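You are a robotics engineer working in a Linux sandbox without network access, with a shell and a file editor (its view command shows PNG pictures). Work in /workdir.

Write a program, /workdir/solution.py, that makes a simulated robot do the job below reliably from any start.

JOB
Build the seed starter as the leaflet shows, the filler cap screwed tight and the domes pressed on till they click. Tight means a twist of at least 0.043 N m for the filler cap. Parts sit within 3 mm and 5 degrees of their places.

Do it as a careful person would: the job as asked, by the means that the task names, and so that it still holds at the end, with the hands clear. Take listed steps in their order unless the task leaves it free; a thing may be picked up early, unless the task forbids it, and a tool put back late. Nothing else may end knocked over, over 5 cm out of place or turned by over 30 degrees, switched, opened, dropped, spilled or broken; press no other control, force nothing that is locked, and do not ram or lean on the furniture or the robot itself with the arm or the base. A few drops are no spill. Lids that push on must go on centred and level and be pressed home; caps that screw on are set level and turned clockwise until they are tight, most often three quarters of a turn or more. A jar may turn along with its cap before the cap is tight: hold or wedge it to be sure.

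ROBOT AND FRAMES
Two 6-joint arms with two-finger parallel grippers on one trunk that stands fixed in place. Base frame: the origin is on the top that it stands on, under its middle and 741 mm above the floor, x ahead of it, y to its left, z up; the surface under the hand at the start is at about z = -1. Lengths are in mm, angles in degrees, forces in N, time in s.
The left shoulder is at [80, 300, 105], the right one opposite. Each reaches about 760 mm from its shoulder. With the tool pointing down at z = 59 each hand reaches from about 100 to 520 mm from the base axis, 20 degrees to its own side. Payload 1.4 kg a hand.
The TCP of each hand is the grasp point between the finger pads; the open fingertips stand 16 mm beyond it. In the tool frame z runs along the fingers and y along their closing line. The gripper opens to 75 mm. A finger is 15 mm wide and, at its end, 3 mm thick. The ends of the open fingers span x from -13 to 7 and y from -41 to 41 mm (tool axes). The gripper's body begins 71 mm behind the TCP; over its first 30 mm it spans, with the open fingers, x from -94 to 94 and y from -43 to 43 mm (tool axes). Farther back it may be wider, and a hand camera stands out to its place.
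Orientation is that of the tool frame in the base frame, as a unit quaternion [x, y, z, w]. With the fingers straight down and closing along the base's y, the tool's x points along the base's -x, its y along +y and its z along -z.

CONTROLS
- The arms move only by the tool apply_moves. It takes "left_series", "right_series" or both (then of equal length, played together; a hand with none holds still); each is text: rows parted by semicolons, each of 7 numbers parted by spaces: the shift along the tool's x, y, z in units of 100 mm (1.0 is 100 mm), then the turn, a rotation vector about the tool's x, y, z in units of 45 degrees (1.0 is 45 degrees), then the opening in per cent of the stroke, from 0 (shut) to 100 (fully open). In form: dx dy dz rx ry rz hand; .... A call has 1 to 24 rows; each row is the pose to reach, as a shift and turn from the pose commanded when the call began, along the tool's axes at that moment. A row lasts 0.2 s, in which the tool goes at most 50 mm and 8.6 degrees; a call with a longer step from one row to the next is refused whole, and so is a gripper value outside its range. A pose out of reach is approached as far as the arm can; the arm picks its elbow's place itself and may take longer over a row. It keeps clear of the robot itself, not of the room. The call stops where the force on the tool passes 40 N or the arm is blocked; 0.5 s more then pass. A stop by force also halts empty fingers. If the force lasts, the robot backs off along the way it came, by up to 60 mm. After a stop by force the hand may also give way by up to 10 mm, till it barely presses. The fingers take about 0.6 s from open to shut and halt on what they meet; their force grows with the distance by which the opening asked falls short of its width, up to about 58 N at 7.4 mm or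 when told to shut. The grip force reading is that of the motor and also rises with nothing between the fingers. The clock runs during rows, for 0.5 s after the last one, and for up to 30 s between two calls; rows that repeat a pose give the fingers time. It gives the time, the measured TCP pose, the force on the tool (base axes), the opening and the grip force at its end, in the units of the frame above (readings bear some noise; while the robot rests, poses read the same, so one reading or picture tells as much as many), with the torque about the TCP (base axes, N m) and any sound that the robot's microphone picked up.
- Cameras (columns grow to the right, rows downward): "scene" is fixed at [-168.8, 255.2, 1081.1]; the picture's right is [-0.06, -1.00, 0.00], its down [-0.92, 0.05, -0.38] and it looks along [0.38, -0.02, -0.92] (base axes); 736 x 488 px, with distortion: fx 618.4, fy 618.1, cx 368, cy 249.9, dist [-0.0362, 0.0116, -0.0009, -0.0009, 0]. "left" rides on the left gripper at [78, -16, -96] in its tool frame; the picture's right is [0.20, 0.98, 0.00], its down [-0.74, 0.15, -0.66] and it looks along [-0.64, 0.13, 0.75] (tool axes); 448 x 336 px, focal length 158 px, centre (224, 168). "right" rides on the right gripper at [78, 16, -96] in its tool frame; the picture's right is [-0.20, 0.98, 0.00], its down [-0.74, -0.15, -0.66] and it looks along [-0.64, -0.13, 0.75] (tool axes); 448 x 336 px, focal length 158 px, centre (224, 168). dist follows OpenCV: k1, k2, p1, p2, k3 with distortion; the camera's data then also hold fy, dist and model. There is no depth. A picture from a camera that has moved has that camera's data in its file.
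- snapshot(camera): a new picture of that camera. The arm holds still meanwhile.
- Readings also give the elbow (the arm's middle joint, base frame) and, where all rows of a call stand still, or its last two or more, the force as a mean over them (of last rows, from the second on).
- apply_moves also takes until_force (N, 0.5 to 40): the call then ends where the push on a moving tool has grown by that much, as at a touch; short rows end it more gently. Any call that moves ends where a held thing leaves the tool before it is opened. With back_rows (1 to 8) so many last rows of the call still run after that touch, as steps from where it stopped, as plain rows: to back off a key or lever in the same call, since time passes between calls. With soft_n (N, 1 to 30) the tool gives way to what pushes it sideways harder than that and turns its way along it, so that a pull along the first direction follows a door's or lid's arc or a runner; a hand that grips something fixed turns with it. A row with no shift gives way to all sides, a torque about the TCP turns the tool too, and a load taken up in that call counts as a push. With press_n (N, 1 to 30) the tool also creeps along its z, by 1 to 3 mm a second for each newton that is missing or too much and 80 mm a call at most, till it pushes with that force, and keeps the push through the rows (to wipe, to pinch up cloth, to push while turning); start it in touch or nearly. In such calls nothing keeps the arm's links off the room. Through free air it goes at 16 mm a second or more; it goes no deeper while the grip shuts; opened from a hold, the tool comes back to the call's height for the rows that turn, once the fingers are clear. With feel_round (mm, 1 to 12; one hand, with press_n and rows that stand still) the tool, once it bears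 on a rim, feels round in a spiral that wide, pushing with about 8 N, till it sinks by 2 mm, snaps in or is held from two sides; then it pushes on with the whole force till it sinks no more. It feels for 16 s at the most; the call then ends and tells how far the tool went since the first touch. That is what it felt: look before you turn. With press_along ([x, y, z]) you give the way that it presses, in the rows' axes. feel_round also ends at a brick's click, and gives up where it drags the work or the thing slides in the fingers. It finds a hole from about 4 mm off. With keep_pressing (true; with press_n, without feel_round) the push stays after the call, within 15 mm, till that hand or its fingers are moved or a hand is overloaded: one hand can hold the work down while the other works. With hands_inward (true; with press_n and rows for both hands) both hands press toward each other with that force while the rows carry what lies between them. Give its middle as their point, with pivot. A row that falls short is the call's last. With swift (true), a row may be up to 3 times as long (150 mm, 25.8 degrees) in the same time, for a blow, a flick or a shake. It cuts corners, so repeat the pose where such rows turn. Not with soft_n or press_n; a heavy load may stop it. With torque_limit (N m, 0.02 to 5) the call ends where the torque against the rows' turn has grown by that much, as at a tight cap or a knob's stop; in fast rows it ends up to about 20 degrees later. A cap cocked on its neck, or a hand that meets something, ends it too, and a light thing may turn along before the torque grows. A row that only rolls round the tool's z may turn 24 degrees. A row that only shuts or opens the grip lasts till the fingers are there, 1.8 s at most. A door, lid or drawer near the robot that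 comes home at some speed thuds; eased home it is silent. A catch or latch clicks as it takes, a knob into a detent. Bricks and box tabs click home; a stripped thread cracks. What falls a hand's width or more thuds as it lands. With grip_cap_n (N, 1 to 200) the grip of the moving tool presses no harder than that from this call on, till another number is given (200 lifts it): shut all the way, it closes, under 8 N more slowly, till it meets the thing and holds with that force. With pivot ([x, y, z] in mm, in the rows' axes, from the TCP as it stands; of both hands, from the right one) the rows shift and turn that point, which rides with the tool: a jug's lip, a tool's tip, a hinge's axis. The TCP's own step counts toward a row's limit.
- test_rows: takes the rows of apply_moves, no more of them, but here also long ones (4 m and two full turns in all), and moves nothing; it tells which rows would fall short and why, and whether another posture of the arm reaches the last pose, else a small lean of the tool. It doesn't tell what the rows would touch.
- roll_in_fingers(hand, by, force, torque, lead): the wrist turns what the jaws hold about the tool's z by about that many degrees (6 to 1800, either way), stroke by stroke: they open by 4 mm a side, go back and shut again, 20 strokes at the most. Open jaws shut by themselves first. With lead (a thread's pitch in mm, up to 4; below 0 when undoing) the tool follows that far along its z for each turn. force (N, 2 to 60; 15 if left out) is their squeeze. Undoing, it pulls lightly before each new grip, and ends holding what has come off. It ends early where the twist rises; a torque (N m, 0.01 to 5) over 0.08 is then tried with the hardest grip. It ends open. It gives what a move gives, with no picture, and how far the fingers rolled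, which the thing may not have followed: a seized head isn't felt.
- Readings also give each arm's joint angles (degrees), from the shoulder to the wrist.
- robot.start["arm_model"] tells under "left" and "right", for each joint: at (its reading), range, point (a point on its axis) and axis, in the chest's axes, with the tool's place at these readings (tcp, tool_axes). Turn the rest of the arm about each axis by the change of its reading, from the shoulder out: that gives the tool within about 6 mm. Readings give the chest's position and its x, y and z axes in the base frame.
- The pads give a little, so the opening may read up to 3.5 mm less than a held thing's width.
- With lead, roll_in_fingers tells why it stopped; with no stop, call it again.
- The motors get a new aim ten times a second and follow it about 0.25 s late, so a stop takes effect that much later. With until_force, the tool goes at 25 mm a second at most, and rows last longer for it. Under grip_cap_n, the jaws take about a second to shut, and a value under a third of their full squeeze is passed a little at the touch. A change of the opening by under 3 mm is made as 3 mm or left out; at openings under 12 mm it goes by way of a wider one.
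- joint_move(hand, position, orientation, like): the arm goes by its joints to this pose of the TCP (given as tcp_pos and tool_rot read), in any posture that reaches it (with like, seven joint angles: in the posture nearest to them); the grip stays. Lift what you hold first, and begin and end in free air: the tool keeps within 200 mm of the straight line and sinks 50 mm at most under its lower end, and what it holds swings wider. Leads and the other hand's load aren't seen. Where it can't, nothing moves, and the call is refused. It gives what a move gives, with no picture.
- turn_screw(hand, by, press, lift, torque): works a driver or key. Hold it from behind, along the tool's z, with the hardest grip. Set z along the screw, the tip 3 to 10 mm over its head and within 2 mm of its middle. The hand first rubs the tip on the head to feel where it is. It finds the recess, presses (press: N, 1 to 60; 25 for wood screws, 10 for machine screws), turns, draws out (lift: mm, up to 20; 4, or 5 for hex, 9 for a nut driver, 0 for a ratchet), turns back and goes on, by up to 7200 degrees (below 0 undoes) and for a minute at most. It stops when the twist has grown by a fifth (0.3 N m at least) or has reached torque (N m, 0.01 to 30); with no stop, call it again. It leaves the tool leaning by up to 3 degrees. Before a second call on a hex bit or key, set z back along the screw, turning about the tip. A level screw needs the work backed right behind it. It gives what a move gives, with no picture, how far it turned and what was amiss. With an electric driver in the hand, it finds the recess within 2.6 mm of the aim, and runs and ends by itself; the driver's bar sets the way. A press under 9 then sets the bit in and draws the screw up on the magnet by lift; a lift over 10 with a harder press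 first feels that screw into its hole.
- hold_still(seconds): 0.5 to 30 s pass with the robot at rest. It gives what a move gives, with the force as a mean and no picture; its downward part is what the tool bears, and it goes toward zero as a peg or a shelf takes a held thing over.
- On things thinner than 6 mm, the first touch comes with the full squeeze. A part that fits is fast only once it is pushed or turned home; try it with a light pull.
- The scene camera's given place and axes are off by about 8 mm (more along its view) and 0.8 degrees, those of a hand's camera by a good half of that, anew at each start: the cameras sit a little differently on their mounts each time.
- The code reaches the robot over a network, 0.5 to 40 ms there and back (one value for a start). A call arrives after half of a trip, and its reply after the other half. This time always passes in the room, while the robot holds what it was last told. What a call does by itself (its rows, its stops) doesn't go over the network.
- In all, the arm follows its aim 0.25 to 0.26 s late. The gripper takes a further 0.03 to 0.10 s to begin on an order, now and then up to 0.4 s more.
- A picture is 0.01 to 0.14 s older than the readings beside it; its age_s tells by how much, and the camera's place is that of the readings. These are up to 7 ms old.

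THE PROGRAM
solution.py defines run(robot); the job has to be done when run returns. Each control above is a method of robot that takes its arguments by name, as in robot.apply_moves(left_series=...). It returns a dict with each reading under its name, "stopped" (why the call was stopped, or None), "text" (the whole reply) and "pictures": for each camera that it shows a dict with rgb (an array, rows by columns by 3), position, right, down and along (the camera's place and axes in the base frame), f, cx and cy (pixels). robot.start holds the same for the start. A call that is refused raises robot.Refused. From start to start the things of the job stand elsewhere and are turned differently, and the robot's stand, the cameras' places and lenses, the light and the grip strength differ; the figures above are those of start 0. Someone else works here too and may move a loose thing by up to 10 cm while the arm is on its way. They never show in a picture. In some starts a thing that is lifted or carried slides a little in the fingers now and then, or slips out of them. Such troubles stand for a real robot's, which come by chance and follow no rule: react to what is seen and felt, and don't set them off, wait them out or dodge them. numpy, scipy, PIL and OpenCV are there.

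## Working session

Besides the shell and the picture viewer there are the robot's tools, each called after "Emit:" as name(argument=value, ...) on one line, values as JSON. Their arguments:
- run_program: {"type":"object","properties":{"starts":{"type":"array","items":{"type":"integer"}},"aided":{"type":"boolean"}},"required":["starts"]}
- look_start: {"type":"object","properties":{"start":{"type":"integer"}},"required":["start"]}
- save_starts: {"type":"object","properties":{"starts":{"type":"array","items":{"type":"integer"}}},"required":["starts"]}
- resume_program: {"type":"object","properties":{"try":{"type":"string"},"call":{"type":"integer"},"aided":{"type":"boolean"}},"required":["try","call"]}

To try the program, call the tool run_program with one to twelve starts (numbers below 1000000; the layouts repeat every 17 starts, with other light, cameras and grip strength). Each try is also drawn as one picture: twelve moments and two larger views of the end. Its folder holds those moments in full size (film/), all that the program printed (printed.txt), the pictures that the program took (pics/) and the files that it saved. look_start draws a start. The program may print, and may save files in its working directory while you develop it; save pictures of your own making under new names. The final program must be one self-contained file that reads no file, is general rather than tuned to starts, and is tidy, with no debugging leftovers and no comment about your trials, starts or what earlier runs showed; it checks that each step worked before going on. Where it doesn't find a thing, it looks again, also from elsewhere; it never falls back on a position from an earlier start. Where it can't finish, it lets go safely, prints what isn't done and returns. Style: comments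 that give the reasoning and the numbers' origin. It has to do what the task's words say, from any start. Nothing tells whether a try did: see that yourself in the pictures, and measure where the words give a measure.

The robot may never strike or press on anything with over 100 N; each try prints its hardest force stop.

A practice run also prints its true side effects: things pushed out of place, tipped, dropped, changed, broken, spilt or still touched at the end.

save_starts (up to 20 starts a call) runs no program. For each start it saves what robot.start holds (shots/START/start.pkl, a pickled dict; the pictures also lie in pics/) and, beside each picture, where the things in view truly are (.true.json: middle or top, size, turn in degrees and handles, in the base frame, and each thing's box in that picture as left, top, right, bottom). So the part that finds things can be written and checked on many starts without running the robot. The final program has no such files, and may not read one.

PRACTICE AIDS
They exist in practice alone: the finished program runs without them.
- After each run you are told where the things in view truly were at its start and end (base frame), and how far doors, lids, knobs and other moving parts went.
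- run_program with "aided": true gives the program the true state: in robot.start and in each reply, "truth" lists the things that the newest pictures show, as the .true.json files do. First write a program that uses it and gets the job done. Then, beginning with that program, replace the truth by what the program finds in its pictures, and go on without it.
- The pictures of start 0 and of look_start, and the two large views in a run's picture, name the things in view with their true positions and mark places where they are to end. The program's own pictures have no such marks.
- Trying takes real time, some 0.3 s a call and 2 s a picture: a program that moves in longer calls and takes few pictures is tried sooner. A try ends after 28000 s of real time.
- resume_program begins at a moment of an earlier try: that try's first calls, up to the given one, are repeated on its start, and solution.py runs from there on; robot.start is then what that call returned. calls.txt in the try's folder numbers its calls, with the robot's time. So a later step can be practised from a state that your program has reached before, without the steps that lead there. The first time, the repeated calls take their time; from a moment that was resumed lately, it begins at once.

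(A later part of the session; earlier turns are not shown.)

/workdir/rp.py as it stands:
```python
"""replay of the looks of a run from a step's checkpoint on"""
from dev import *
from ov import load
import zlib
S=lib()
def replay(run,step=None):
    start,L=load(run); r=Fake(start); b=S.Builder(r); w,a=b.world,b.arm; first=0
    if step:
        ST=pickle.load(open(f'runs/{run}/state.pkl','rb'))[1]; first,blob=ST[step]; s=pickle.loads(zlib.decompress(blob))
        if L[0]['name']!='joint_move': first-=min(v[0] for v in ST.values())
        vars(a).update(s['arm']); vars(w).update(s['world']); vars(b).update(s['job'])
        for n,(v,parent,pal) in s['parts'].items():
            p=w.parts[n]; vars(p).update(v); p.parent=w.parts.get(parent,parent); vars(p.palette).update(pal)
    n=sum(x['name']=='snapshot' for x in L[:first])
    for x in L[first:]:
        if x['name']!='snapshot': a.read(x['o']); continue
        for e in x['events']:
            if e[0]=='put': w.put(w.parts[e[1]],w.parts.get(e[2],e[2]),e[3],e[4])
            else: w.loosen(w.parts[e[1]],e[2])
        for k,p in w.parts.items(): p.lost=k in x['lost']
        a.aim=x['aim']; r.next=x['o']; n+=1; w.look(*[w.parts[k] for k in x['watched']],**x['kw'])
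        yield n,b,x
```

```bash
cd /workdir && cat src/d_see.py | head -340
```

```text
# ---------------------------------------------------------------- pictures

COLOUR_BINS = (48, 48, 10)


def colour_bins(rgb):
    """Histogram cell of each colour: two hue axes and a coarse brightness, as the exposure varies."""
    r, g, b = np.moveaxis(np.asarray(rgb, np.float32), -1, 0)
    total = r + g + b + 24
    cell = [((r - g) / total + 0.35) / 0.02, ((b - (r + g) / 2) / total + 0.5) / 0.022, np.log2(total / 24) / 0.5]
    return np.ravel_multi_index([c.astype(int) for c in cell], COLOUR_BINS, mode="clip")


class View:
    """One hand camera picture, ready for finding edges and colours in it."""

    def __init__(self, picture):
        self.rgb = np.ascontiguousarray(picture["rgb"], np.uint8)
        self.f = picture["f"]
        self.centre = np.array([picture["cx"], picture["cy"]]) - 0.5
        self.size = np.array(self.rgb.shape[1::-1])
        # Hue counts for more than brightness, so that shadows make weaker edges than parts do.
        ycc = cv2.cvtColor(self.rgb.astype(np.float32), cv2.COLOR_RGB2YCrCb) * np.float32([1, 1.5, 1.5])
        self.image = cv2.GaussianBlur(ycc, (0, 0), 0.6)
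        self.colours = colour_bins(cv2.GaussianBlur(self.rgb, (0, 0), 0.8))
        self.camera = self.hidden = self._edge_maps = None
        self._likeness = {}

    def likeness(self, palette):
        if palette not in self._likeness:
            self._likeness[palette] = palette.likeness(self.colours)
        return self._likeness[palette]

    def project(self, points):
        """Pixels and depths of world points."""
        Q = (points - self.camera[:3, 3]) @ self.camera[:3, :3]
        return Q[..., :2] / np.maximum(Q[..., 2:], 1e-3) * self.f + self.centre, Q[..., 2]

    def rays(self, pixels):
        return np.c_[(pixels - self.centre) / self.f, np.ones(len(pixels))] @ self.camera[:3, :3].T

    def index(self, pixels):
        cell = np.clip(pixels + 0.5, 0, self.size - 1).astype(int)
        return cell[..., 1], cell[..., 0]

    def shows(self, points):
        pixels, depth = self.project(points)
        return (depth > 15) & ~self.hidden[self.index(pixels)]

    def across(self, edges):
        """For edge points: the pixel, the direction across the edge (outward on a
        silhouette), the pixels moved that way per mm of each axis, and a weight."""
        pixels, depth = self.project(edges[:, 0])
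        along = (self.project(edges[:, 0] + 0.1 * edges[:, 1])[0] - pixels) * 10
        normal = unit(np.c_[along[:, 1], -along[:, 0]])
        slope = np.c_[normal * self.f, -(normal * (pixels - self.centre)).sum(1)] / depth[:, None]
        slope = slope @ self.camera[:3, :3].T
        side = np.where((slope * edges[:, 2]).sum(1) < 0, -1, 1)[:, None]
        return pixels, normal * side, slope * side, np.minimum(norm(along) * SPACING / 3, 1)

    def steps(self, pixels, normal, reach):
        """Where the picture changes across each edge point: offsets in pixels and strengths of 0 to 1."""
        s = np.arange(-reach - 1, reach + 1.1, 0.5)
        profile = 0
        for k in (-1, 0, 1):
            at = (pixels + k * normal[:, ::-1] * (-1, 1))[:, None] + s[:, None] * normal[:, None]
            profile = profile + cv2.remap(self.image, at.astype(np.float32), None, cv2.INTER_CUBIC,
                                          borderMode=cv2.BORDER_REPLICATE) / 3
        change = norm(profile[:, 2:] - profile[:, :-2])
        a, b, c = change[:, :-2], change[:, 1:-1], change[:, 2:]
        peak = (b > a) & (b >= c)
        offsets = s[2:-2] + 0.25 * (a - c) / np.minimum(a - 2 * b + c, -1e-6) * peak
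        # A step counts less if it is as faint as the grain, or the halo of a stronger one beside it.
        return offsets, peak * b * b / (b * b + 16) * b / (maximum_filter1d(b, 11, axis=1) + 1e-6)

    def edge_maps(self):
        """Edge strength for eight directions, sharp and blurred, less its mean in the surroundings."""
        if self._edge_maps is None:
            gx, gy = cv2.Sobel(self.image, cv2.CV_32F, 1, 0) / 8, cv2.Sobel(self.image, cv2.CV_32F, 0, 1) / 8
            slopes = [norm(gx * np.cos(a) + gy * np.sin(a)).astype(np.float32) for a in np.arange(8) * np.pi / 8]
            strong = [np.maximum(slopes[k] - 1.5 * slopes[(k + 4) % 8], 0) for k in range(8)]
            strong = [g / (g + 5) for g in strong]
            self._edge_maps = np.array([[gain * (cv2.GaussianBlur(g, (0, 0), blur) - 0.7 * cv2.GaussianBlur(g, (0, 0), 5))
                                         for g in strong] for blur, gain in ((0.7, 1.5), (2, 2.5))])
        return self._edge_maps


def nearest_step(offsets, strengths, expected, width):
    """The step that best agrees with the expected offset, and how well."""
    merit = strengths * np.exp(-0.5 * ((offsets - expected[:, None]) / np.reshape(width, (-1, 1))) ** 2)
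    best = np.arange(len(merit)), merit.argmax(1)
    return offsets[best], merit[best]


class Palette:
    """A part's colours under this start's light, learnt from the pictures."""

    def __init__(self, rough):
        self.polished = rough is None  # then it takes on the colours around it, which tell nothing
        guess = np.zeros(COLOUR_BINS)
        guess.flat[colour_bins(rough or (0, 0, 0))] = 30
        self.guess = gaussian_filter(guess, (2.2, 2.5, 1.3))
        self.own = np.zeros(COLOUR_BINS)
        self.other = np.zeros(COLOUR_BINS)

    @staticmethod
    def count(cells):
        return np.bincount(cells.ravel(), minlength=np.prod(COLOUR_BINS)).reshape(COLOUR_BINS).astype(float)

    def likeness(self, colours):
        """For each pixel, from 0 to 1, how much likelier its colour is on the part than off it."""
        if self.polished:
            return np.full(colours.shape, 0.5, np.float32)
        own = self.guess + gaussian_filter(self.own, (0.7, 0.7, 0.8))
        other = gaussian_filter(self.other + self.count(colours[::6, ::6]), (0.7, 0.7, 0.8))
        own, other = own / own.sum(), other / other.sum()
        return (own / (own + 2 * other + 1e-5)).astype(np.float32).ravel()[colours]


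# ---------------------------------------------------------------- what is where

def spread(shift, twist, pivot=(0, 0, 0), axes=np.eye(3)):
    """Covariance of a pose that may be off by shift (mm) and by twist (degrees) about the pivot."""
    lever = np.eye(6)
    lever[:3, 3:] = np.cross(np.eye(3), pivot)
    root = lever @ np.kron(np.eye(2), axes) * np.r_[shift * np.ones(3), np.radians(twist) * np.ones(3)]
    return root @ root.T


class Part:
    """A rigid thing, placed in the axes of what carries it: another part, the hand or (None) the room."""

    def __init__(self, name, kind, palette, parent, place, slot):
        self.name, self.kind, self.palette = name, kind, palette
        self.solids = SHAPES[kind]
        self.box = np.array([np.min([s.box[0] for s in self.solids], 0), np.max([s.box[1] for s in self.solids], 0)])
        points = np.vstack([s.edges[:, 0] for s in self.solids])
        self.points = points[np.unique((points // 9).astype(int), axis=0, return_index=True)[1]]
        self.parent, self.place = parent, place
        self.slot = slice(slot, slot + 6)
        self.lost = False
        self.missed = 0  # pictures in a row that should have shown it and did not
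        # From the last picture: how many of its edge points should show, and
        # the shares of them and of its area that look right.
        self.shown = self.edge_match = self.colour_match = 0.0

    @property
    def seen(self):
        return self.shown >= 10 and self.edge_match > 0.45 and self.colour_match > 0.35

    def chain(self):
        """The part and those that carry it."""
        return [self] + (self.parent.chain() if isinstance(self.parent, Part) else [])

    @property
    def in_hand(self):
        return self.chain()[-1].parent == HAND


HAND = "hand"
Sighting = namedtuple("Sighting", "parent place flat")  # flat: it rests on a level surface
SHAPE_DOUBT = 0.8  # mm; so a small part's seeming size tells next to nothing of its distance
NUDGE = spread((5, 5, 0.01), (0.01, 0.01, 2))  # what a careless touch does to a standing thing
# Places in the estimate: the camera on its mount; five rows of joint errors
# (zero, flex under the motor's torque, play, sag under the arm's weight, and a
# rest that fades as the arm moves on); the stand's height and lean; the scale.
CAMERA, JOINT_ERRORS, STAND, SCALE = slice(0, 6), slice(6, 36), slice(36, 42), 42
FADING = slice(30, 36)


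class World:
    """One Kalman estimate of the arm's errors and of every part's pose.

    The world's z = 0 is the board's top. Each picture is matched with the
    edges that the shapes should show in it, the fingers' included, so the
    camera, the fingers and the parts all come out in the same axes.
    """

    def __init__(self, arm):
        self.arm = arm
        self.random = np.random.default_rng(0)
        self.board = Part("board", "board", Palette((130, 90, 55)), None, pose(), SCALE + 1)
        self.parts = {"board": self.board}
        palettes = {}
        for name, kind, colour, spot in PACKING:
            self.parts[name] = Part(name, kind, palettes.setdefault(colour, Palette(colour)), self.board,
                                    pose(np.array(spot[:3]) * USUAL_SCALE, rz(spot[3])), SCALE + 1 + 6 * len(self.parts))
        big = np.array([1, 1, 1, 0, 0, 0.0])
        wrist = 1 - big
        self.errors = np.r_[np.zeros(12), -0.04 * big - 0.5 * wrist, -0.12, 0, 0, -0.04 * np.ones(3), np.zeros(18), USUAL_SCALE]
        sigma = np.r_[4, 4, 4, np.radians([0.6] * 3), 0.01, 1.5, 1.5, 2.5, 2.5, 4, 0.03 * big + 0.25 * wrist,
                      0.07, 0.01, 0.01, 0.07 * np.ones(3), 0.03 * big + 0.3 * wrist, 0.07 * big + 0.12 * wrist,
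                      0.01, 0.01, 8, np.radians([0.6, 0.6, 0.001]), 0.04]
        self.errors[STAND][2] = -6  # the board is 9 mm thick and the table a little below the base
        self.fading = sigma[FADING] ** 2
        self.doubt = np.diag(np.r_[sigma ** 2, np.ones(6 * len(self.parts))])
        self.moved = np.zeros(len(self.doubt))  # tentative changes, not yet weighed against the doubt
        for part in self.parts.values():
            self.put(part, part.parent, part.place, spread((1, 1, 0.1), (0.1, 0.1, 0.7)))
        self.last_q = arm.q.copy()
        self.view = None

    @property
    def scale(self):
        return self.errors[SCALE]

    def error_terms(self, q, lead):
        """What the five rows of joint errors are multiplied by, with the aims leading by lead."""
        weight = self.arm.gravity(q)
        motor = STIFFNESS * lead - weight
        return np.array([np.ones(6), motor, np.tanh(motor / [0.3, 0.3, 0.3, 0.1, 0.1, 0.1]), weight, np.ones(6)])

    def joint_error(self, q, lead):
        return (self.errors[JOINT_ERRORS].reshape(5, 6) * self.error_terms(q, lead)).sum(0)

    def joints(self):
        """The true joint angles."""
        return self.arm.q + self.joint_error(self.arm.q, self.arm.aim - self.arm.q)

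    def stand(self):
        foot = pose(self.arm.points[0])
        return nudged(foot, self.errors[STAND]) @ inv(foot)

    def tool(self):
        return self.stand() @ self.arm.tool(self.joints())

    def where(self, part):
        if part is None:
            return pose()
        return self.tool() if part == HAND else self.where(part.parent) @ part.place

    def spot(self, part, point):
        """The pose of a point of a part's shape."""
        return self.where(part) @ pose(np.array(point) * self.scale)

    def put(self, part, parent, place, doubt):
        """Take a part to be at this place of a (new) parent, forgetting what was known of it."""
        part.parent, part.place, part.lost, part.missed = parent, place, False, 0
        self.doubt[part.slot] = self.doubt[:, part.slot] = self.moved[part.slot] = 0
        self.doubt[part.slot, part.slot] = doubt

    def loosen(self, part, doubt):
        self.doubt[part.slot, part.slot] += doubt

    def shift(self, d):
        grown = 1 + d[SCALE] / self.scale
        self.errors += d[:SCALE + 1]
        self.moved += d
        for part in self.parts.values():
            if isinstance(part.parent, Part):
                part.place = pose(part.place[:3, 3] * grown, part.place[:3, :3])
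            part.place = nudged(part.place, d[part.slot])

    def layout(self):
        """The pose of each part whose place is known."""
        poses = {None: pose(), HAND: self.tool()}
        for part in sorted(self.parts.values(), key=lambda p: len(p.chain())):
            if not part.lost and part.parent in poses:
                poses[part] = poses[part.parent] @ part.place
        return {part: T for part, T in poses.items() if isinstance(part, Part)}

    def standing(self, without=()):
        return {part: T for part, T in self.layout().items() if not part.in_hand and part not in without}

    # ---- what a picture should show

    def aim_view(self):
        """Set the picture's camera pose, and mask the gripper and the picture's rim."""
        view, tool = self.view, self.tool()
        view.camera = tool @ nudged(MOUNT, self.errors[CAMERA])
        mask = np.ones(view.size[::-1], np.uint8)
        mask[2:-2, 2:-2] = 0
        for hull in finger_hulls(self.arm.gap) + [lattice((-90, -48, -150), (10, 48, -65), 200)]:
            cv2.fillConvexPoly(mask, cv2.convexHull(view.project(carry(tool, hull))[0].round().astype(np.int32)), 1)
        view.hidden = cv2.dilate(mask, np.ones((5, 5), np.uint8)) > 0

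    def hits(self, rays, layout, eye=None):
        """For each part, how far along each ray from the eye (or the camera) it is met."""
        eye = self.view.camera[:3, 3] if eye is None else eye
        found = np.full((max(len(layout), 1), len(rays)), np.inf)
        for k, (part, T) in enumerate(layout.items()):
            e, d = carry(inv(T), eye) / self.scale, rays @ T[:3, :3] / self.scale
            middle, reach = part.box.mean(0) - e, norm(part.box[1] - part.box[0]) / 2
            near = norm(np.cross(unit(d), middle)) < reach
            if near.any():
                found[k, near] = np.min([s.first_hit(e, d[near]) for s in part.solids], 0)
        return found

    def outline(self, part, T):
        eye = carry(inv(T), self.view.camera[:3, 3]) / self.scale
        edges = np.concatenate([s.outline(eye) for s in part.solids])
        if part.kind == "dome":  # smooth: only its silhouette makes an edge
            edges = edges[norm(edges[:, 2]) > 0]
        edges = edges @ T[:3, :3].T
        edges[:, 0] = edges[:, 0] * self.scale + T[:3, 3]
        return edges

    def finger_edges(self):
        tool = self.tool()
        edges = finger_outline(self.arm.gap) @ tool[:3, :3].T
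        edges[:, 0] += tool[:3, 3]
        return edges

    def unhidden(self, points, layout):
        rays = points - self.view.camera[:3, 3]
        return (1 - self.hits(rays, layout).min(0)) * norm(rays) < 0.7

    def expected_edges(self, layout):
        """All edge points that should show, and the number of the part that each is on."""
        edges = [self.outline(part, T) for part, T in layout.items()]
        owner = np.repeat(np.arange(len(edges)), [len(e) for e in edges])
        edges = np.concatenate(edges)
        keep = np.flatnonzero(self.view.shows(edges[:, 0]))
        keep = keep[self.unhidden(edges[keep, 0], layout)]
        fingers = self.finger_edges()
        fingers = fingers[self.unhidden(fingers[:, 0], layout)]
        return np.vstack([edges[keep], fingers]), np.r_[owner[keep], np.full(len(fingers), len(layout))]

    def leverage(self, part):
        """How a part (or the hand) seems to shift and turn before the camera with each number of the estimate."""
        origin = self.where(part)[:3, 3]

        def about(point, R=np.eye(3)):
            return np.block([[R, np.cross(R.T, origin - point).T], [0 * R, R]])

        tool, stand = self.tool(), self.stand()
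        H = np.zeros((6, len(self.doubt)))
        H[:, CAMERA] = -about(self.view.camera[:3, 3], tool[:3, :3])
        if part == HAND:
            return H
        if not part.in_hand:
            per_joint = -about(tool[:3, 3], stand[:3, :3]) @ self.arm.jacobian(self.joints())
            H[:, JOINT_ERRORS] = np.tile(per_joint, 5) * self.error_terms(self.arm.q, self.arm.aim - self.arm.q).ravel()
            H[:, STAND] = -about(carry(stand, self.arm.points[0]))
        T = tool if part.in_hand else pose()
        for link in part.chain()[::-1]:
            H[:, link.slot] = about(carry(T, link.place[:3, 3]), T[:3, :3])
            H[:3, SCALE] += isinstance(link.parent, Part) * T[:3, :3] @ link.place[:3, 3] / self.scale
            T = T @ link.place
        return H
```

```bash
cd /workdir && cat src/d_see.py | sed -n 341,700p
```

```text
    def sensitivity(self, points, slope, owner, layout):
        """How many pixels each edge point moves across its edge with each number of the estimate, and
        with each part seeming stretched along its axes, as bevels, glare and blur make it seem."""
        J, stretch = np.zeros((len(points), len(self.doubt))), np.zeros((len(points), len(layout), 3))
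        for k, (part, T) in enumerate([*layout.items(), (HAND, self.tool())]):
            rows = owner == k
            if not rows.any():
                continue
            arms = points[rows] - T[:3, 3]
            J[rows] = np.c_[slope[rows], np.cross(arms, slope[rows])] @ self.leverage(part)
            if part != HAND:
                J[rows, SCALE] += (slope[rows] * arms).sum(1) / self.scale
                outward = 2 * (arms @ T[:3, :3] / self.scale - part.box.mean(0)) / (part.box[1] - part.box[0])
                stretch[rows, k] = slope[rows] @ T[:3, :3] * outward * SHAPE_DOUBT
        return J, stretch.reshape(len(points), -1)

    def believe(self, part, T):
        """Change the estimate, as little as it takes, so that the part shows where T shows now."""
        seen = inv(self.view.camera) @ T
        for _ in range(3):
            H = self.leverage(part)
            miss = offset(self.view.camera @ seen, self.where(part))
            self.shift(self.doubt @ H.T @ np.linalg.solve(H @ self.doubt @ H.T + spread(0.1, 0.05), miss))
            self.aim_view()

    # ---- learning from a picture

    def snap(self):
        """Take a picture; what may have changed since the last one becomes less certain."""
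        picture = self.arm.robot.snapshot(camera="left")["pictures"]["left"]
        self.view = View(picture)
        keep = 0.9 * np.exp(-np.abs(self.arm.q - self.last_q).max() / 15)
        self.last_q = self.arm.q.copy()
        self.errors[FADING] *= keep
        self.doubt[FADING] *= keep
        self.doubt[:, FADING] *= keep
        self.doubt[FADING, FADING] += np.diag(self.fading * (1 - keep ** 2))
        self.doubt[CAMERA, CAMERA] += spread(0.03, 0.01)
        for part in self.parts.values():
            self.loosen(part, spread((0.08, 0.03, 0.15), (0.03, 0.1, 0.05), -part.place[:3, 3]) if part.parent == HAND
                        else spread((0.15, 0.15, 0.02), (0.01, 0.01, 0.05)))
        self.aim_view()

    def match_colours(self, layout):
        """Rate how much of each part's area has its colour; returns the pixels' colours and owners."""
        view = self.view
        pixels = np.argwhere(~view.hidden[1::3, 1::3])[:, ::-1] * 3 + 1
        depth = self.hits(view.rays(pixels), layout)
        owner = np.where(np.isfinite(depth.min(0)), depth.argmin(0), -1)
        for k, part in enumerate(layout):
            area = pixels[owner == k]
            part.colour_match = view.likeness(part.palette)[view.index(area)].mean() if len(area) else 0.0
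        return view.colours[view.index(pixels)], owner

    def absorb(self, widths=(2.0, 1.0), trust_colours=True, hand_only=False):
        """Fit the estimate to the picture's edges, looking for them in ever narrower bands."""
        view, layout, n = self.view, self.layout(), len(self.doubt)
        units = np.sqrt(np.diag(self.doubt))
        prior = block_diag(np.linalg.inv(self.doubt / np.outer(units, units)), np.eye(3 * len(layout)))
        self.match_colours(layout)
        for width in widths:
            layout = self.layout()
            edges, owner = self.expected_edges(layout)
            pixels, normal, slope, weight = view.across(edges)
            offsets, strengths = view.steps(pixels, normal, int(2 * width + 2.5))
            J, stretch = self.sensitivity(edges[:, 0], slope, owner, layout)
            J = np.c_[J * units, stretch]
            shown = np.bincount(owner, weight, len(layout) + 1)
            # A part that is not where it was must not drag the rest along.
            usable = np.array([p.colour_match > 0.25 or p is self.board or not trust_colours for p in layout] + [True])
            usable[:-1] &= [p.in_hand or not hand_only for p in layout]
            d = np.zeros(len(prior))
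            for narrowing in (1, 1, 0.85, 0.7, 0.7):
                found, merit = nearest_step(offsets, strengths, J @ d, width * narrowing)
                match = np.bincount(owner, merit * weight, len(shown)) / (shown + 1e-6)
                # Errors along one part's edges go together, so many points tell little more than a few dozen.
                trust = usable * np.clip((match - 0.25) / 0.25, 0, 1) / (0.25 * width ** 2 * (1 + shown / 40))
                weighted = J.T * (merit * weight * trust[owner])
                information = prior + weighted @ J
                d = np.linalg.solve(information, weighted @ found - prior[:, :n] @ (self.moved / units))
            self.shift(d[:n] * units)
            self.aim_view()
        self.doubt = np.linalg.inv(information)[:n, :n] * np.outer(units, units)
        self.doubt = (self.doubt + self.doubt.T) / 2
        self.moved[:] = 0
        merit = nearest_step(offsets, strengths, J @ d, 1.0)[1]
        match = np.bincount(owner, merit * weight, len(shown)) / (shown + 1e-6)
        for part in self.parts.values():
            part.shown = 0.0
        for k, part in enumerate(layout):
            part.shown, part.edge_match = shown[k], match[k]
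        self.learn_colours(trust_colours)
        for part in layout:
            absent = part.shown > 25 and part.edge_match < 0.45 and part.colour_match < 0.3
            part.missed = 0 if part.seen else part.missed + absent
        return (match[:-1] @ shown[:-1]) / (shown[:-1].sum() + 1e-6)

    def learn_colours(self, trust_colours):
        layout = self.layout()
        colours, owner = self.match_colours(layout)
        for palette in {part.palette for part in layout}:
            mine = [(k, p) for k, p in enumerate(layout) if p.palette is palette]
            sure = [k for k, p in mine if p.shown > 12 and p.edge_match > 0.6
                    and (p.colour_match > 0.35 or not trust_colours or not palette.own.any())]
            palette.own += palette.count(colours[np.isin(owner, sure)])
            if sure:
                palette.other += palette.count(colours[~np.isin(owner, [k for k, _ in mine])])

    # ---- searching a picture

    def best_fit(self, edges, owner, likeness, origin, doubt, tries, blurs):
        """The shift and turn about origin, within the doubt, that lays edge points best on the picture's
        edges, with their owners' colours inside. Random draws are bred on ever sharper maps.
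        Returns a score of up to about 1.5, and that shift and turn."""
        view = self.view
        _, normal, _, weight = view.across(edges)
        direction = np.round(np.arctan2(normal[:, 1], normal[:, 0]) * 8 / np.pi).astype(int) % 8
        rim = norm(edges[:, 2]) > 0
        values, vectors = np.linalg.eigh(doubt)
        root = vectors * np.sqrt(np.maximum(values, 0))
        maps = {b: np.array([cv2.GaussianBlur(m, (0, 0), b) for m in likeness]) for b in set(blurs)}

        def score(draws, blur):
            d = draws @ root.T
            turns = Rotation.from_rotvec(d[:, 3:]).as_matrix().transpose(0, 2, 1)
            at = view.project((edges[:, 0] - origin) @ turns + (origin + d[:, None, :3]))[0]
            inside, outside = (maps[blur][(owner, *view.index(at + s * (1 + blur) * normal))] for s in (-1, 1))
            fit = view.edge_maps()[(int(blur > 1), direction, *view.index(at))] * min(1, 2 / blur)
            fit = fit + np.where(rim, inside - 0.7 * outside, 0.25 * (inside + outside))
            counted = weight * ~view.hidden[view.index(at)]
            return (fit * counted).sum(1) / (0.8 * counted.sum(1) + 0.2 * weight.sum() + 3) - 0.002 * (draws ** 2).sum(1)

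        draws = self.random.normal(size=(tries, 6))
        draws[0] = 0
        for k, blur in enumerate(blurs):
            scores = np.concatenate([score(some, blur) for some in np.array_split(draws, len(draws) // 200 + 1)])
            best = draws[np.argsort(-scores)[:12]]
            a, b, c = best[self.random.integers(len(best), size=(3, 108))]
            draws = np.vstack([best, a + 0.8 * (b - c) * self.random.random((108, 1))
                               + self.random.normal(size=(108, 6)) * self.random.random((108, 1)) * 0.3 * 0.8 ** k])
        return scores.max(), root @ best[0]

    def moved_to(self, group, T):
        """The poses of a group of parts if the first were at T."""
        move = T @ inv(self.where(group[0]))
        return {part: move @ self.where(part) for part in group}

    def search(self, group, T, doubt, tries, blurs, maps=None):
        """The pose near T, within the doubt (world axes), at which the first part of the group,
        and the others with it, best fit the picture. Returns the score and the pose."""
        view, layout = self.view, {**self.layout(), **self.moved_to(group, T)}
        edges = [self.outline(part, layout[part]) for part in group]
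        owner = np.repeat(np.arange(len(group)), [len(e) for e in edges])
        edges = np.concatenate(edges)
        pixels, depth = view.project(edges[:, 0])
        keep = np.flatnonzero((depth > 15) & (np.abs(pixels - view.centre) < view.centre + 20).all(1))
        keep = keep[::len(keep) // (250 * min(len(group), 4)) + 1]
        keep = keep[self.unhidden(edges[keep, 0], layout)]
        if len(keep) < 8:
            return 0.0, T
        likeness = [(maps or {}).get(part.palette, view.likeness(part.palette)) for part in group]
        score, d = self.best_fit(edges[keep], owner[keep], likeness, T[:3, 3], doubt, tries, blurs)
        return score, nudged(T, d)

    def close_in(self, group, T, doubt, maps=None):
        """Search from coarse to fine, with as many stages as the doubt calls for."""
        reach = min(100, norm(group[0].box[1] - group[0].box[0]) / 2)
        blur = np.sqrt(np.trace(doubt[:3, :3]) + reach ** 2 * np.trace(doubt[3:, 3:]))
        score = 0
        for wide, tries, blurs in ((15, 1500, (12, 12, 8, 8, 5, 3, 2)), (4, 300, (5, 3, 3, 2, 2, 1, 1)),
                                   (1.5, 150, (3, 2, 2, 1, 1, 1))):
            if blur > wide:
                score, T = self.search(group, T, doubt, tries, np.minimum(blurs, 1 + reach // 8), maps)
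                doubt, blur = doubt * (wide / blur) ** 2, wide
        return score, T

    def find_fingers(self):
        """Place the camera roughly on its mount, by where the dark fingers show."""
        view, tool = self.view, self.tool()
        view.hidden = np.zeros_like(view.hidden)
        dark = 1 / (1 + (view.image[..., 0] / 70) ** 4)
        edges = self.finger_edges()
        d = self.best_fit(edges, np.zeros(len(edges), int), [dark], tool[:3, 3], spread(5, 0.5), 1500,
                          (4, 3, 2, 2, 2, 1, 1, 1, 1))[1]
        self.errors[CAMERA] = offset(inv(nudged(tool, d)) @ view.camera, MOUNT)
        self.aim_view()

    def family(self, part):
        """The part and all that it carries."""
        return sorted((p for p in self.parts.values() if part in p.chain() and (p is part or not p.lost)),
                      key=lambda p: len(p.chain()))

    def realign(self, part, jump):
        """Line a part up with the picture, coarse to fine. Beyond its usual doubt, it may have jumped (a covariance
        in its carrier's axes). That needs clear proof: one edge laid on its neighbour can fit a little better, too."""
        group = [p for p in self.layout() if part in p.chain() and p is not self.board]
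        start = self.where(group[0])
        H = self.leverage(group[0])
        usual = 2 * H @ self.doubt @ H.T
        stayed = self.search(group, start, usual, 1, (1,))[0]
        near, T_near = (0, start) if part.in_hand else self.close_in(group, start, usual)
        far, T_far = self.close_in(group, start, usual + H[:, part.slot] @ jump @ H[:, part.slot].T)
        if far > max(0.45, stayed + 0.2): note('realign', part.name, float(stayed), float(near), float(far), d6(offset(T_far, start)))  # dev
        if far > max(0.45, stayed + 0.3, near + 0.06):
            self.loosen(part, jump)
            self.believe(group[0], T_far)
        elif near > max(0.45, stayed + 0.06):
            self.believe(group[0], T_near)

    def look(self, *watched, first=False, hand_only=False):
        """Take a picture and bring the estimate up to date, allowing that the watched parts
        have been pushed and that the held one has slid. Returns the share of edges that fit."""
        self.snap()
        if first:
            self.find_fingers()
        if not hand_only:
            self.realign(self.board, NUDGE)
        for part in self.layout():
            if part.parent == HAND:
                # Its weight or a push slides it up or down, or swings it about the line between the pads.
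                slide = spread((0, 0, 4), 0, axes=self.tool()[:3, :3].T)
                self.realign(part, slide + spread((2, 0.2, 0.2), (0.3, 3, 0.5), -part.place[:3, 3]))
            elif part in watched and not hand_only:
                self.realign(part, NUDGE if part.parent is self.board else spread(1.5, 2))
        return self.absorb((3, 2, 1.4, 1), trust_colours=False) if first else self.absorb(hand_only=hand_only)

    # ---- finding a part that is not where it was

    def floor(self, point, layout):
        """The height of the surface under a point, and the part that it belongs to. The table counts as the board's."""
        depth = self.hits(-Z[None], layout, point)[:, 0]
        if np.isinf(depth.min()):
            return self.board.box[0, 2] * self.scale, self.board
        return point[2] - depth.min(), list(layout)[depth.argmin()]

    def resting(self, part, point, R):
        """The pose of a part that is turned by R and rests on a level surface, with its middle over the point."""
        middle = R @ part.box.mean(0)
        return pose(point - self.scale * np.r_[middle[:2], (part.points @ R[2]).min(initial=0)], R)

    def stray_patches(self, part, layout):
        """Strike the known parts from the map of a part's colour; returns the rays to the best patches that are left."""
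        view = self.view
        grid = np.moveaxis(np.mgrid[1:view.size[1]:3, 1:view.size[0]:3], 0, -1)[..., ::-1]
        rays = view.rays(grid.reshape(-1, 2))
        depth = self.hits(rays, layout)
        owner = np.where(np.isfinite(depth.min(0)), depth.argmin(0), len(layout)).reshape(grid.shape[:2])
        owner = cv2.resize(owner.astype(np.uint8), tuple(view.size), interpolation=cv2.INTER_NEAREST)
        stray = np.full(owner.shape, 0.3, np.float32) if part.palette.polished else view.likeness(part.palette).copy()
        for k, known in enumerate(layout):
            area = owner == k
            if part.palette.polished:
                stray[area] = 1 - view.likeness(known.palette)[area]
            elif known.palette is part.palette:
                stray[cv2.dilate(np.uint8(area), np.ones((5, 5), np.uint8)) > 0] = 0
            elif known.kind not in ("board", "tank", "deck"):
                stray[area] *= 1 - view.likeness(known.palette)[area]
        # Only patches on or beside the board count.
        eye = view.camera[:3, 3]
        ground = carry(inv(layout[self.board]), eye + rays * eye[2] / np.maximum(-rays[:, 2:], 1e-3))
        near = (self.board.solids[0].distance(ground / self.scale) < 120).reshape(grid.shape[:2])
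        patches = gaussian_filter((stray * ~view.hidden)[1::3, 1::3] * near, 1 + norm(part.box[1] - part.box[0]) / 60)
        found = []
        while len(found) < 4 and patches.max() > 0.2:
            pixel = grid.reshape(-1, 2)[patches.argmax()]
            found.append(view.rays(pixel[None])[0])
            patches[norm(grid - pixel) < 25] = 0
        return stray, found

    def guesses_on(self, ray, part, layout):
        """The ways in which a part may rest with its middle near a ray: its carrier, pose, doubt and whether it is flat."""
        eye, size = self.view.camera[:3, 3], norm(part.box[1] - part.box[0])
        behind = eye + ray * min(self.hits(ray[None], layout).min(), 1000)
        heading = rz(yaw_of(self.where(part)))
        level_ways = [np.eye(3)] + FALLEN.get(part.kind, [])
        for k, R in enumerate(level_ways + LEANING.get(part.kind, [])):
            flat = k < len(level_ways)
            half = carry(self.resting(part, np.zeros(3), R), part.box.mean(0) * self.scale)[2]
            # Broad parts keep their heading roughly; what topples may point anywhere.
            twist = 15 if size > 210 else 100 if 1 < tilt_of(R) < 179 else SYMMETRY[part.kind] and 50
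            # It rests on what lies behind it in the picture, else on the board or the table.
            for level in (behind[2], 0, self.board.box[0, 2] * self.scale) if flat else (0,):
                middle = eye + ray * (level + half - eye[2]) / ray[2]
                height, parent = self.floor(middle, layout) if flat else (0, self.board)
                if abs(height - level) < 2:
                    T = self.resting(part, np.r_[middle[:2], height], heading @ R)
                    shift, lean = (0, 0) if flat else (6, 8)
                    yield parent, T, spread((size / 5, size / 5, shift), (lean, lean, twist), middle - T[:3, 3]), flat
                    break

    def seek(self, part, likely=()):
        """Search the whole picture for a part: at the likely places (Sightings), and resting in
        any way wherever its colour shows. Returns the best Sighting, or None."""
        group = self.family(part)
        layout = self.standing(group)
        stray, rays = self.stray_patches(part, layout)

        def fitted(parent, T, doubt, flat):
            score, T = self.close_in(group, T, doubt, {part.palette: stray})
            note('  guess', parent.name, int(tilt_of(T)), T[:3, 3], int(yaw_of(T)), flat, float(score)) if score > 0.5 else 0  # dev
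            return score + 0.05 * (tilt_of(T) < 20) + 0.05 * flat, parent, T, flat  # the likelier ways win a tie

        found = [fitted(parent, self.where(parent) @ place, spread((4, 4, 0), (0, 0, 4)) if flat else spread(4, 4), flat)
                 for parent, place, flat in likely]
        found += [fitted(*guess) for ray in rays for guess in self.guesses_on(ray, part, layout)]
        # The best few may fit better still if they are propped up by something.
        for _, parent, T, _ in sorted(found, key=first_item)[-3:]:
            score, *rest = fitted(parent, T, spread(6, 8, T[:3, :3] @ part.box.mean(0)), False)
            found.append((score - 0.1, *rest))
        # An empty hole has edges much like those of its part, so the colours have to be there as well.
        for _, parent, T, flat in sorted((guess for guess in found if guess[0] > 0.65), key=first_item, reverse=True):
            self.match_colours({**layout, **self.moved_to(group, T)})
            if max(member.colour_match for member in group) > 0.3:
                return Sighting(parent, inv(self.where(parent)) @ T, flat)
        return None
```

```bash
cd /workdir && for d in runs/025_* runs/027_*; do grep -A1 -E 'realign .* 0\.00 ' $d/notes.txt | grep -v '^--' | sed "s|^|$(basename $d) |" | cut -c1-200; done | grep -v 027_start52 | head -120; cat jumps.py; cat rs.py
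```

```text
027_start43 [89] realign cap 1.09 0.00 1.31 [ 0.6 -0.1 -1.7  1.   6.4 -1.3]
027_start43 [89] look#32 0.85 cap:37/0.96/0.98 | err [-1.1 -0.6 -0.7] true 339 247 116 tilt 1 yaw -180
027_start43 [93] realign cap 1.10 0.00 1.31 [ 1.8 -0.3 -3.3  1.4  4.7  0.7]
027_start43 [93] look#33 0.86 cap:37/0.96/0.98 | err [-1.  -0.2 -0.9] true 340 248 114 tilt 1 yaw 179
027_start43 [95] realign cap 1.09 0.00 1.30 [ 1.1 -0.2 -2.8  2.   5.2 -0.3]
027_start43 [95] look#34 0.86 cap:37/0.96/0.96 | err [-0.4 -0.4 -0.5] true 340 248 100 tilt 2 yaw 179
027_start43 [222] realign pellet 1 0.87 0.00 1.12 [-1.5  0.2 -0.2  1.2  3.5  0.6]
027_start43 [222] look#66 0.85 pellet 1:54/0.89/0.91 | err [-2.5 -0.3 -2.6] true 283 164 60 tilt 0 yaw -89
027_start43 [224] realign pellet 1 0.63 0.00 1.10 [ 5.8  5.  -3.1  1.4 -1.4 -1.5]
027_start43 [224] look#67 0.87 pellet 1:53/0.86/0.87 | err [ 0.7  0.8 -0. ] true 337 417 144 tilt 0 yaw -29
027_start43 [242] realign pellet 2 0.75 0.00 1.09 [-2.5  2.6  0.6  4.   4.4  0.8]
027_start43 [242] look#73 0.86 pellet 2:56/0.85/0.88 | err [-4.4  1.4 -1.2] true 285 101 60 tilt 1 yaw -89
027_start43 [244] realign pellet 2 0.71 0.00 1.22 [10.6  4.7 -4.3  2.1 -4.9  0.2]
027_start43 [244] look#74 0.85 pellet 2:54/0.92/0.84 | err [0.4 0.1 0.1] true 340 361 145 tilt 3 yaw -29
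027_start43 [265] realign pellet 3 0.95 0.00 1.23 [ 6.1  1.1 -4.1  0.4 -1.6 -2.9]
027_start43 [265] look#81 0.85 pellet 3:55/0.83/0.86 | err [-1.   0.5 -1. ] true 336 303 143 tilt 1 yaw -45
027_start44 [113] realign cap 0.97 0.00 1.18 [-0.1  0.8 -1.6 -6.7  2.4  0.4]
027_start44 [113] look#38 0.79 cap:38/0.83/0.94 | err [0.9 1.2 0. ] true 272 510 35 tilt 0 yaw -90
027_start44 [122] realign cap 1.05 0.00 1.29 [ 1.1 -0.2 -2.4  1.3  6.7  2.9]
027_start44 [122] look#42 0.81 cap:38/0.97/0.96 | err [-0.1  0.4 -0. ] true 332 244 96 tilt 2 yaw -179
027_start46 [252] realign pellet 1 0.93 0.00 1.14 [ 2.8  2.6 -4.1  0.5 -0.4 -0.8]
027_start46 [252] look#72 0.88 pellet 1:56/0.93/0.84 | err [-0.2  0.8  0.6] true 338 516 142 tilt 1 yaw -41
027_start46 [271] realign pellet 2 0.86 0.00 1.10 [ 3.5 -1.3 -1.4 -0.2 -1.  -0.7]
027_start46 [271] look#78 0.87 pellet 2:55/0.92/0.89 | err [ 3.2 -1.3 -0.2] true 301 192 61 tilt 1 yaw -87
027_start46 [293] realign pellet 3 0.97 0.00 1.22 [ 2.6  1.5 -3.6  0.7 -0.8 -0.7]
027_start46 [293] look#86 0.87 pellet 3:56/0.95/0.86 | err [2.2 0.3 0.3] true 344 394 144 tilt 0 yaw -19
027_start46 [295] realign pellet 3 1.01 0.00 1.21 [ 2.2  1.6 -3.6  0.5 -0.  -1.6]
027_start46 [295] look#87 0.86 pellet 3:56/0.95/0.86 | err [1.6 0.1 0.4] true 346 395 132 tilt 0 yaw -18
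027_start46 [337] realign dome 2 0.38 0.00 0.94 [-0.1  0.  -4.6  0.2  0.8 -2.1]
027_start46 [337] look#101 0.87 dome 2:41/0.84/0.80 | err [-0.4  0.3 -0. ] true 340 455 129 tilt 3 yaw 94
027_start46 [357] realign dome 3 0.62 0.00 1.16 [ 2.8 -1.   0.3 -1.5 -2.2  1.5]
027_start46 [357] look#108 0.94 dome 3:42/0.96/0.77 | err [ 3.1  0.  -0.4] true 395 135 48 tilt 0 yaw -87
027_start46 [393] realign mast 0.56 0.00 0.83 [-0.9  0.  -3.6 -0.2  0.7 -0.1]
027_start46 [393] look#116 0.88 mast:52/0.84/0.50 | err [-1.5 -0.1  2.6] true 376 611 151 tilt 0 yaw -87
027_start46 [395] realign mast 0.54 0.00 0.78 [ 1.1 -0.4 -2.9 -0.5  0.1  0.2]
027_start46 [395] look#117 0.89 mast:50/0.85/0.50 | err [-1.1  0.2  2.3] true 408 434 186 tilt 0 yaw -86
027_start46 [397] realign mast 0.54 0.00 0.76 [ 1.1  0.2 -1.3 -0.1 -0.1  0.6]
027_start46 [397] look#118 0.86 mast:50/0.88/0.50 yellow basket:20/0.78/0.22 | err [-0.9 -0.2  1.2] true 391 443 173 tilt 14 yaw -87
027_start46 [403] realign mast 0.56 0.00 0.81 [ 2.7 -0.4 -2.3 -0.6  0.1  0. ]
027_start46 [403] look#119 0.88 mast:44/0.77/0.50 yellow basket:22/0.85/0.28 | err [-0.9  0.6  2.1] true 408 435 154 tilt 0 yaw -86
027_start48 [23] realign pump 0.71 0.00 0.93 [ 1.7  3.9 -0.5  2.2 -1.2 -2.1]
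027_start48 [23] look#10 0.83 pump:67/0.73/0.81 | err [-0.4  0.5 -1.4] true 205 530 65 tilt 0 yaw -95
027_start48 [100] realign cap 1.10 0.00 1.33 [ 0.2 -0.  -1.6  0.3  6.8 -1.5]
027_start48 [100] look#30 0.82 cap:36/0.96/0.95 | err [ 0.8  0.9 -1. ] true 334 237 110 tilt 2 yaw -169
027_start48 [251] realign pellet 2 0.70 0.00 1.05 [ 3.2 -1.9 -1.4  1.4 -0.2 -0.9]
027_start48 [251] look#69 0.81 pellet 2:55/0.89/0.86 | err [ 1.3 -1.4 -1. ] true 263 91 63 tilt 1 yaw -95
027_start48 [271] realign pellet 3 0.68 0.00 1.10 [ 2.6 -2.7  0.  -0.6 -0.   2.2]
027_start48 [271] look#76 0.81 pellet 3:54/0.85/0.90 | err [ 2.1 -2.  -0.7] true 259 27 63 tilt 1 yaw -94
027_start48 [341] realign dome 3 0.71 0.00 1.15 [ 2.1 -1.9 -0.1  0.5 -0.3 -0.5]
027_start48 [341] look#99 0.92 dome 3:38/0.95/0.85 | err [ 1.5 -1.2 -1.2] true 352 19 48 tilt 0 yaw -95
027_start49 [32] realign pump 0.44 0.00 0.65 [-1.8  0.5 -6.5 -3.   2.1  0.7]
027_start49 [32] look#13 0.85 pump:52/0.47/0.65 | err [2.3 0.8 2.8] true 362 250 57 tilt 3 yaw -89
027_start49 [34] realign pump 0.29 0.00 0.62 [-2.3 -3.2 -3.5 -2.4  1.2  0.9]
027_start49 [34] look#14 0.86 pump:36/0.69/0.65 | err [-0.2 -2.2  1. ] true 362 250 52 tilt 4 yaw -89
027_start49 [87] realign cap 0.55 0.00 1.28 [ 0.8  3.4 -0.8 -1.3  0.2 -0.7]
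027_start49 [87] look#29 0.89 cap:36/0.91/0.96 | err [ 0.2  0.6 -0. ] true 310 522 46 tilt 0 yaw -93
027_start49 [188] realign purple basket 0.87 0.00 1.08 [-0.2 -0.2  0.2  1.3  1.1  0.5]
027_start49 [188] look#53 0.87 purple basket:142/0.76/0.93 | err [ 1.2 -1.8 -1.3] true 206 100 90 tilt 0 yaw -93
027_start49 [232] realign pellet 1 0.69 0.00 1.11 [-2.3  0.9  2.7  1.3  2.3  1.5]
027_start49 [232] look#67 0.88 pellet 1:60/0.89/0.83 | err [-1.5  0.9  0.5] true 299 160 63 tilt 0 yaw -92
027_start49 [234] realign pellet 1 0.64 0.00 1.25 [ 8.2  5.6 -2.9  2.2 -3.3 -3.5]
027_start49 [234] look#68 0.90 pellet 1:58/0.93/0.88 | err [0.5 0.4 1.2] true 371 422 150 tilt 2 yaw -33
027_start49 [323] realign dome 2 0.40 0.00 0.94 [ 1.2 -3.3 -0.3  1.  -0.1  1.9]
027_start49 [323] look#96 0.89 dome 2:40/0.94/0.77 | err [ 2.1 -1.1 -0.4] true 389 92 52 tilt 0 yaw -92
027_start49 [350] realign dome 3 0.55 0.00 0.98 [ 4.6 -1.9 -2.6  0.1 -0.1 -0.9]
027_start49 [350] look#104 0.97 dome 3:42/0.91/0.73 | err [ 1.1 -0.1 -0.3] true 388 30 52 tilt 0 yaw -92
027_start49 [414] realign lamp 0.52 0.00 0.92 [-0.   0.4 -1.5  1.3  1.1  0.3]
027_start49 [414] look#120 0.82 lamp:210/0.85/0.62 | err [-0.6  0.5  0.8] true 247 583 34 tilt 3 yaw -57
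027_start49 [427] realign lamp 0.70 0.00 1.02 [-1.1 -1.4  0.6 -1.   2.   0.5]
027_start49 [427] look#123 0.77 lamp:223/0.78/0.72 | err [0.4 0.9 0.3] true 249 577 48 tilt 0 yaw -58
027_start49 [430] realign lamp 0.65 0.00 0.87 [-0.5  0.2  0.6 -0.  -0.9 -0.1]
027_start49 [430] look#124 0.70 lamp:222/0.76/0.68 | err [2.2 0.  0.4] true 398 328 258 tilt 12 yaw -93
027_start50 [23] realign pump 0.71 0.00 1.01 [ 1.6  4.  -1.6  1.6 -1.1 -0.6]
027_start50 [23] look#10 0.85 pump:66/0.81/0.82 | err [-1.   0.8 -2.4] true 200 588 62 tilt 0 yaw -87
027_start50 [91] realign cap 1.05 0.00 1.26 [ 0.5 -0.2 -1.3 -0.3  3.7 -0.9]
027_start50 [91] look#30 0.87 cap:37/0.95/0.99 | err [ 0.1 -0.3  0.1] true 369 311 135 tilt 1 yaw -162
027_start50 [102] realign cap 1.09 0.00 1.31 [ 1.5  0.7 -2.8  0.   4.4 -1.4]
027_start50 [102] look#32 0.88 cap:36/0.96/0.99 | err [ 0.7  0.3 -0.2] true 366 312 118 tilt 0 yaw -161
027_start50 [358] realign dome 3 0.46 0.00 1.08 [ 2.8 -0.9  1.  -0.7 -1.7  0.5]
027_start50 [358] look#102 0.94 dome 3:42/0.95/0.76 | err [ 1.4 -0.3 -0.6] true 412 94 45 tilt 0 yaw -87
027_start50 [392] realign mast 0.46 0.00 0.67 [-1.3 -2.2  3.1 -1.2  0.7  1. ]
027_start50 [392] look#113 0.82 mast:30/0.74/0.50 yellow basket:20/0.70/0.26 | err [-0.1  0.6 -0.3] true 428 409 161 tilt 1 yaw -87
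027_start51 [60] realign tank 0.73 0.00 1.01 [ 0.9 -0.5 -0.5  0.1  0.1 -0.1]
027_start51 [60] look#21 0.80 deck:475/0.76/0.78 | err [ 0.2  0.  -0.7] true 353 317 101 tilt 0 yaw -94
027_start51 [75] realign cap 0.95 0.00 1.23 [-0.2  1.3 -1.1 -5.7  2.6  2.1]
027_start51 [75] look#26 0.86 cap:35/0.90/0.94 | err [ 0.   0.7 -0.6] true 304 503 45 tilt 0 yaw -94
027_start51 [80] realign cap 1.10 0.00 1.31 [ 1.6  0.1 -3.   1.6  5.   2.3]
027_start51 [80] look#28 0.84 cap:35/0.98/0.97 | err [ 1.  -0.9 -0.9] true 344 226 119 tilt 1 yaw 175
027_start51 [259] realign pellet 3 0.71 0.00 1.15 [ 3.  -3.6 -1.3 -1.1 -0.   1.5]
027_start51 [259] look#76 0.85 pellet 3:53/0.91/0.90 | err [ 0.8 -2.1 -0.6] true 274 20 64 tilt 1 yaw -94
027_start51 [345] realign dome 3 0.85 0.00 1.10 [ 2.4 -1.7 -1.3  0.3 -0.2 -0.3]
027_start51 [345] look#99 0.91 dome 3:40/0.94/0.82 | err [ 1.6 -1.9 -1.8] true 363 15 48 tilt 0 yaw -94
027_start51 [420] realign lamp 0.71 0.00 0.95 [-0.3 -0.9  0.4 -0.7  0.9  0.6]
027_start51 [420] look#118 0.71 lamp:263/0.73/0.58 | err [ 1.7  1.  -0.1] true 243 560 44 tilt 0 yaw -58
"""jumps of the tank's estimate, seen from the readings, between looks"""
import pickle,glob,sys,numpy as np
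np.set_printoptions(precision=1,suppress=True)
for d in sorted(sum([glob.glob(f'runs/{p}*') for p in sys.argv[1:]],[])):
    s,L=pickle.load(open(d+'/log.pkl','rb')); X=[x for x in L if 'poses' in x]; o=[]
    for n,(a,b) in enumerate(zip(X,X[1:]),2):
        for k in('board','tank'):
            if n>7 and k in a['poses'] and k in b['poses']:
                j=b['poses'][k][:3,3]-a['poses'][k][:3,3]
                if np.linalg.norm(j)>2.5: o.append(f"#{n}{b['focus'][:4]}:{k[0]}{j.round().astype(int)}".replace('  ',' ').replace('[ ','[')); break
    print(d[5:],*o[:10])
"""replay whole runs; report big errors against the truth and accepted or refused jumps"""
from rp import *
np.set_printoptions(precision=1)
for run in sys.argv[1:]:
    G=[]; S.note=lambda *a: G.append(a); KN={}; E=[]; out=[]
    for n,b,x in replay(run):
        w=b.world; lay=w.layout(); tr=x['o'].get('truth') or []
        KN.update({t['name']:t for t in tr if t['name'].endswith('tank')}); tr=tr+list(KN.values())
        def true(p):
            c=S.carry(lay[p],p.box.mean(0)*w.scale)-w.errors[38]*S.Z
            if p.kind=='deck': c[2]-=3.9
            t=min((t for t in tr if t['name'].endswith({'lamp':'head'}.get(p.kind,p.kind)) and 'centre' in t),key=lambda t:S.norm(t['centre']-c),default=None)
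            return c-t['centre'] if t else None
        p=w.parts.get(x['focus']); e=None
        if p in lay and true(p) is not None and w.parts['tank'] in lay:
            e=true(p)-true(w.parts['tank'])
            if S.norm(e)<25: E.append(e)
            if 3.6<S.norm(e)<25: out.append(f'#{n}{p.name[:4]}{e.round().astype(int)}')
        for g in G:
            if g[0]=='realign' and not w.parts[g[1]].in_hand and n>1 and g[4]>max(g[2]+.3,g[3]+.06): out.append(f'#{n}J{g[1][:4]}{g[2]:.2f}>{g[4]:.2f}{g[5][:3].round().astype(int)}')
        G.clear()
    print(run,np.sqrt((np.array(E)**2).mean(0)).round(2).tolist(),len(out),' '.join(out[:9]).replace('[ ','[').replace('  ',' '),flush=True)
```

```bash
cd /workdir && nproc && cat mk.sh final.sh rp.py && ./mk.sh && time (ls runs | grep ^027_ | xargs -P 4 -n 1 python rs.py | sort)
```

```text
2
#!/bin/bash
# [RESUME="('run','step')"] [ONLY="['deck']"] mk.sh [extra files] : dev build
cd /workdir; (for f in src/[a-y]_*.py "$@" src/z_dev.py; do cat $f; echo; echo; done; echo "RESUME = ${RESUME:-None}"; echo "DROP = dict(${DROP})"; echo "ONLY = ${ONLY:-None}") > solution.py; python -m py_compile solution.py
#!/bin/bash
cd /workdir; python - <<'P'
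import glob,re
src='\n\n\n'.join(open(f).read().strip('\n') for f in sorted(glob.glob('src/[a-y]_*.py')))+'\n'
src=''.join(l for l in src.splitlines(True) if not l.rstrip().endswith('# dev'))
src=re.sub(r'\n\n\n(?= )','\n\n',src)
open('solution.py','w').write(src)
P
python -m py_compile solution.py; grep -nE 'note\(|say\(|d6|tell\(' solution.py; wc -l solution.py
"""replay of the looks of a run from a step's checkpoint on"""
from dev import *
from ov import load
import zlib
S=lib()
def replay(run,step=None):
    start,L=load(run); r=Fake(start); b=S.Builder(r); w,a=b.world,b.arm; first=0
    if step:
        ST=pickle.load(open(f'runs/{run}/state.pkl','rb'))[1]; first,blob=ST[step]; s=pickle.loads(zlib.decompress(blob))
        if L[0]['name']!='joint_move': first-=min(v[0] for v in ST.values())
        vars(a).update(s['arm']); vars(w).update(s['world']); vars(b).update(s['job'])
        for n,(v,parent,pal) in s['parts'].items():
            p=w.parts[n]; vars(p).update(v); p.parent=w.parts.get(parent,parent); vars(p.palette).update(pal)
    n=sum(x['name']=='snapshot' for x in L[:first])
    for x in L[first:]:
        if x['name']!='snapshot': a.read(x['o']); continue
        for e in x['events']:
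            if e[0]=='put': w.put(w.parts[e[1]],w.parts.get(e[2],e[2]),e[3],e[4])
            else: w.loosen(w.parts[e[1]],e[2])
        for k,p in w.parts.items(): p.lost=k in x['lost']
        a.aim=x['aim']; r.next=x['o']; n+=1; w.look(*[w.parts[k] for k in x['watched']],**x['kw'])
        yield n,b,x
027_start43 [1.15, 0.77, 1.11] 1 #73pell[-4 1 -1]
027_start44 [0.81, 0.83, 0.55] 1 #44Jcap1.07>1.38[1 -2 -5]
027_start46 [1.32, 0.85, 0.74] 1 #85pell[4 -2 0]
027_start48 [1.0, 0.91, 0.9] 1 #32Jcap1.08>1.42[1 -1 -3]
027_start49 [1.1, 0.84, 0.76] 5 #11pump[2 1 4] #12pump[2 1 3] #13pump[2 1 3] #74pell[3 -2 0] #81pell[3 -2 0]
027_start50 [1.08, 0.75, 1.05] 0 
027_start52 [1.45, 0.76, 2.09] 33 #36Jcap1.09>1.44[-1 1 -2] #111mast[3 1 5] #112mast[3 1 5] #113mast[2 1 5] #114mast[3 0 5] #115mast[2 0 4] #116mast[3 0 4] #117mast[2 0 4] #118mast[3 0 5]Traceback (most recent call last):
  File "/workdir/rs.py", line 16, in <module>
    e=true(p)-true(w.parts['tank'])
      ~~~~~~~^~~~~~~~~~~~~~~~~~~~~~
TypeError: unsupported operand type(s) for -: 'float' and 'NoneType'

real	7m47.792s
user	14m47.071s
sys	0m9.592s
```

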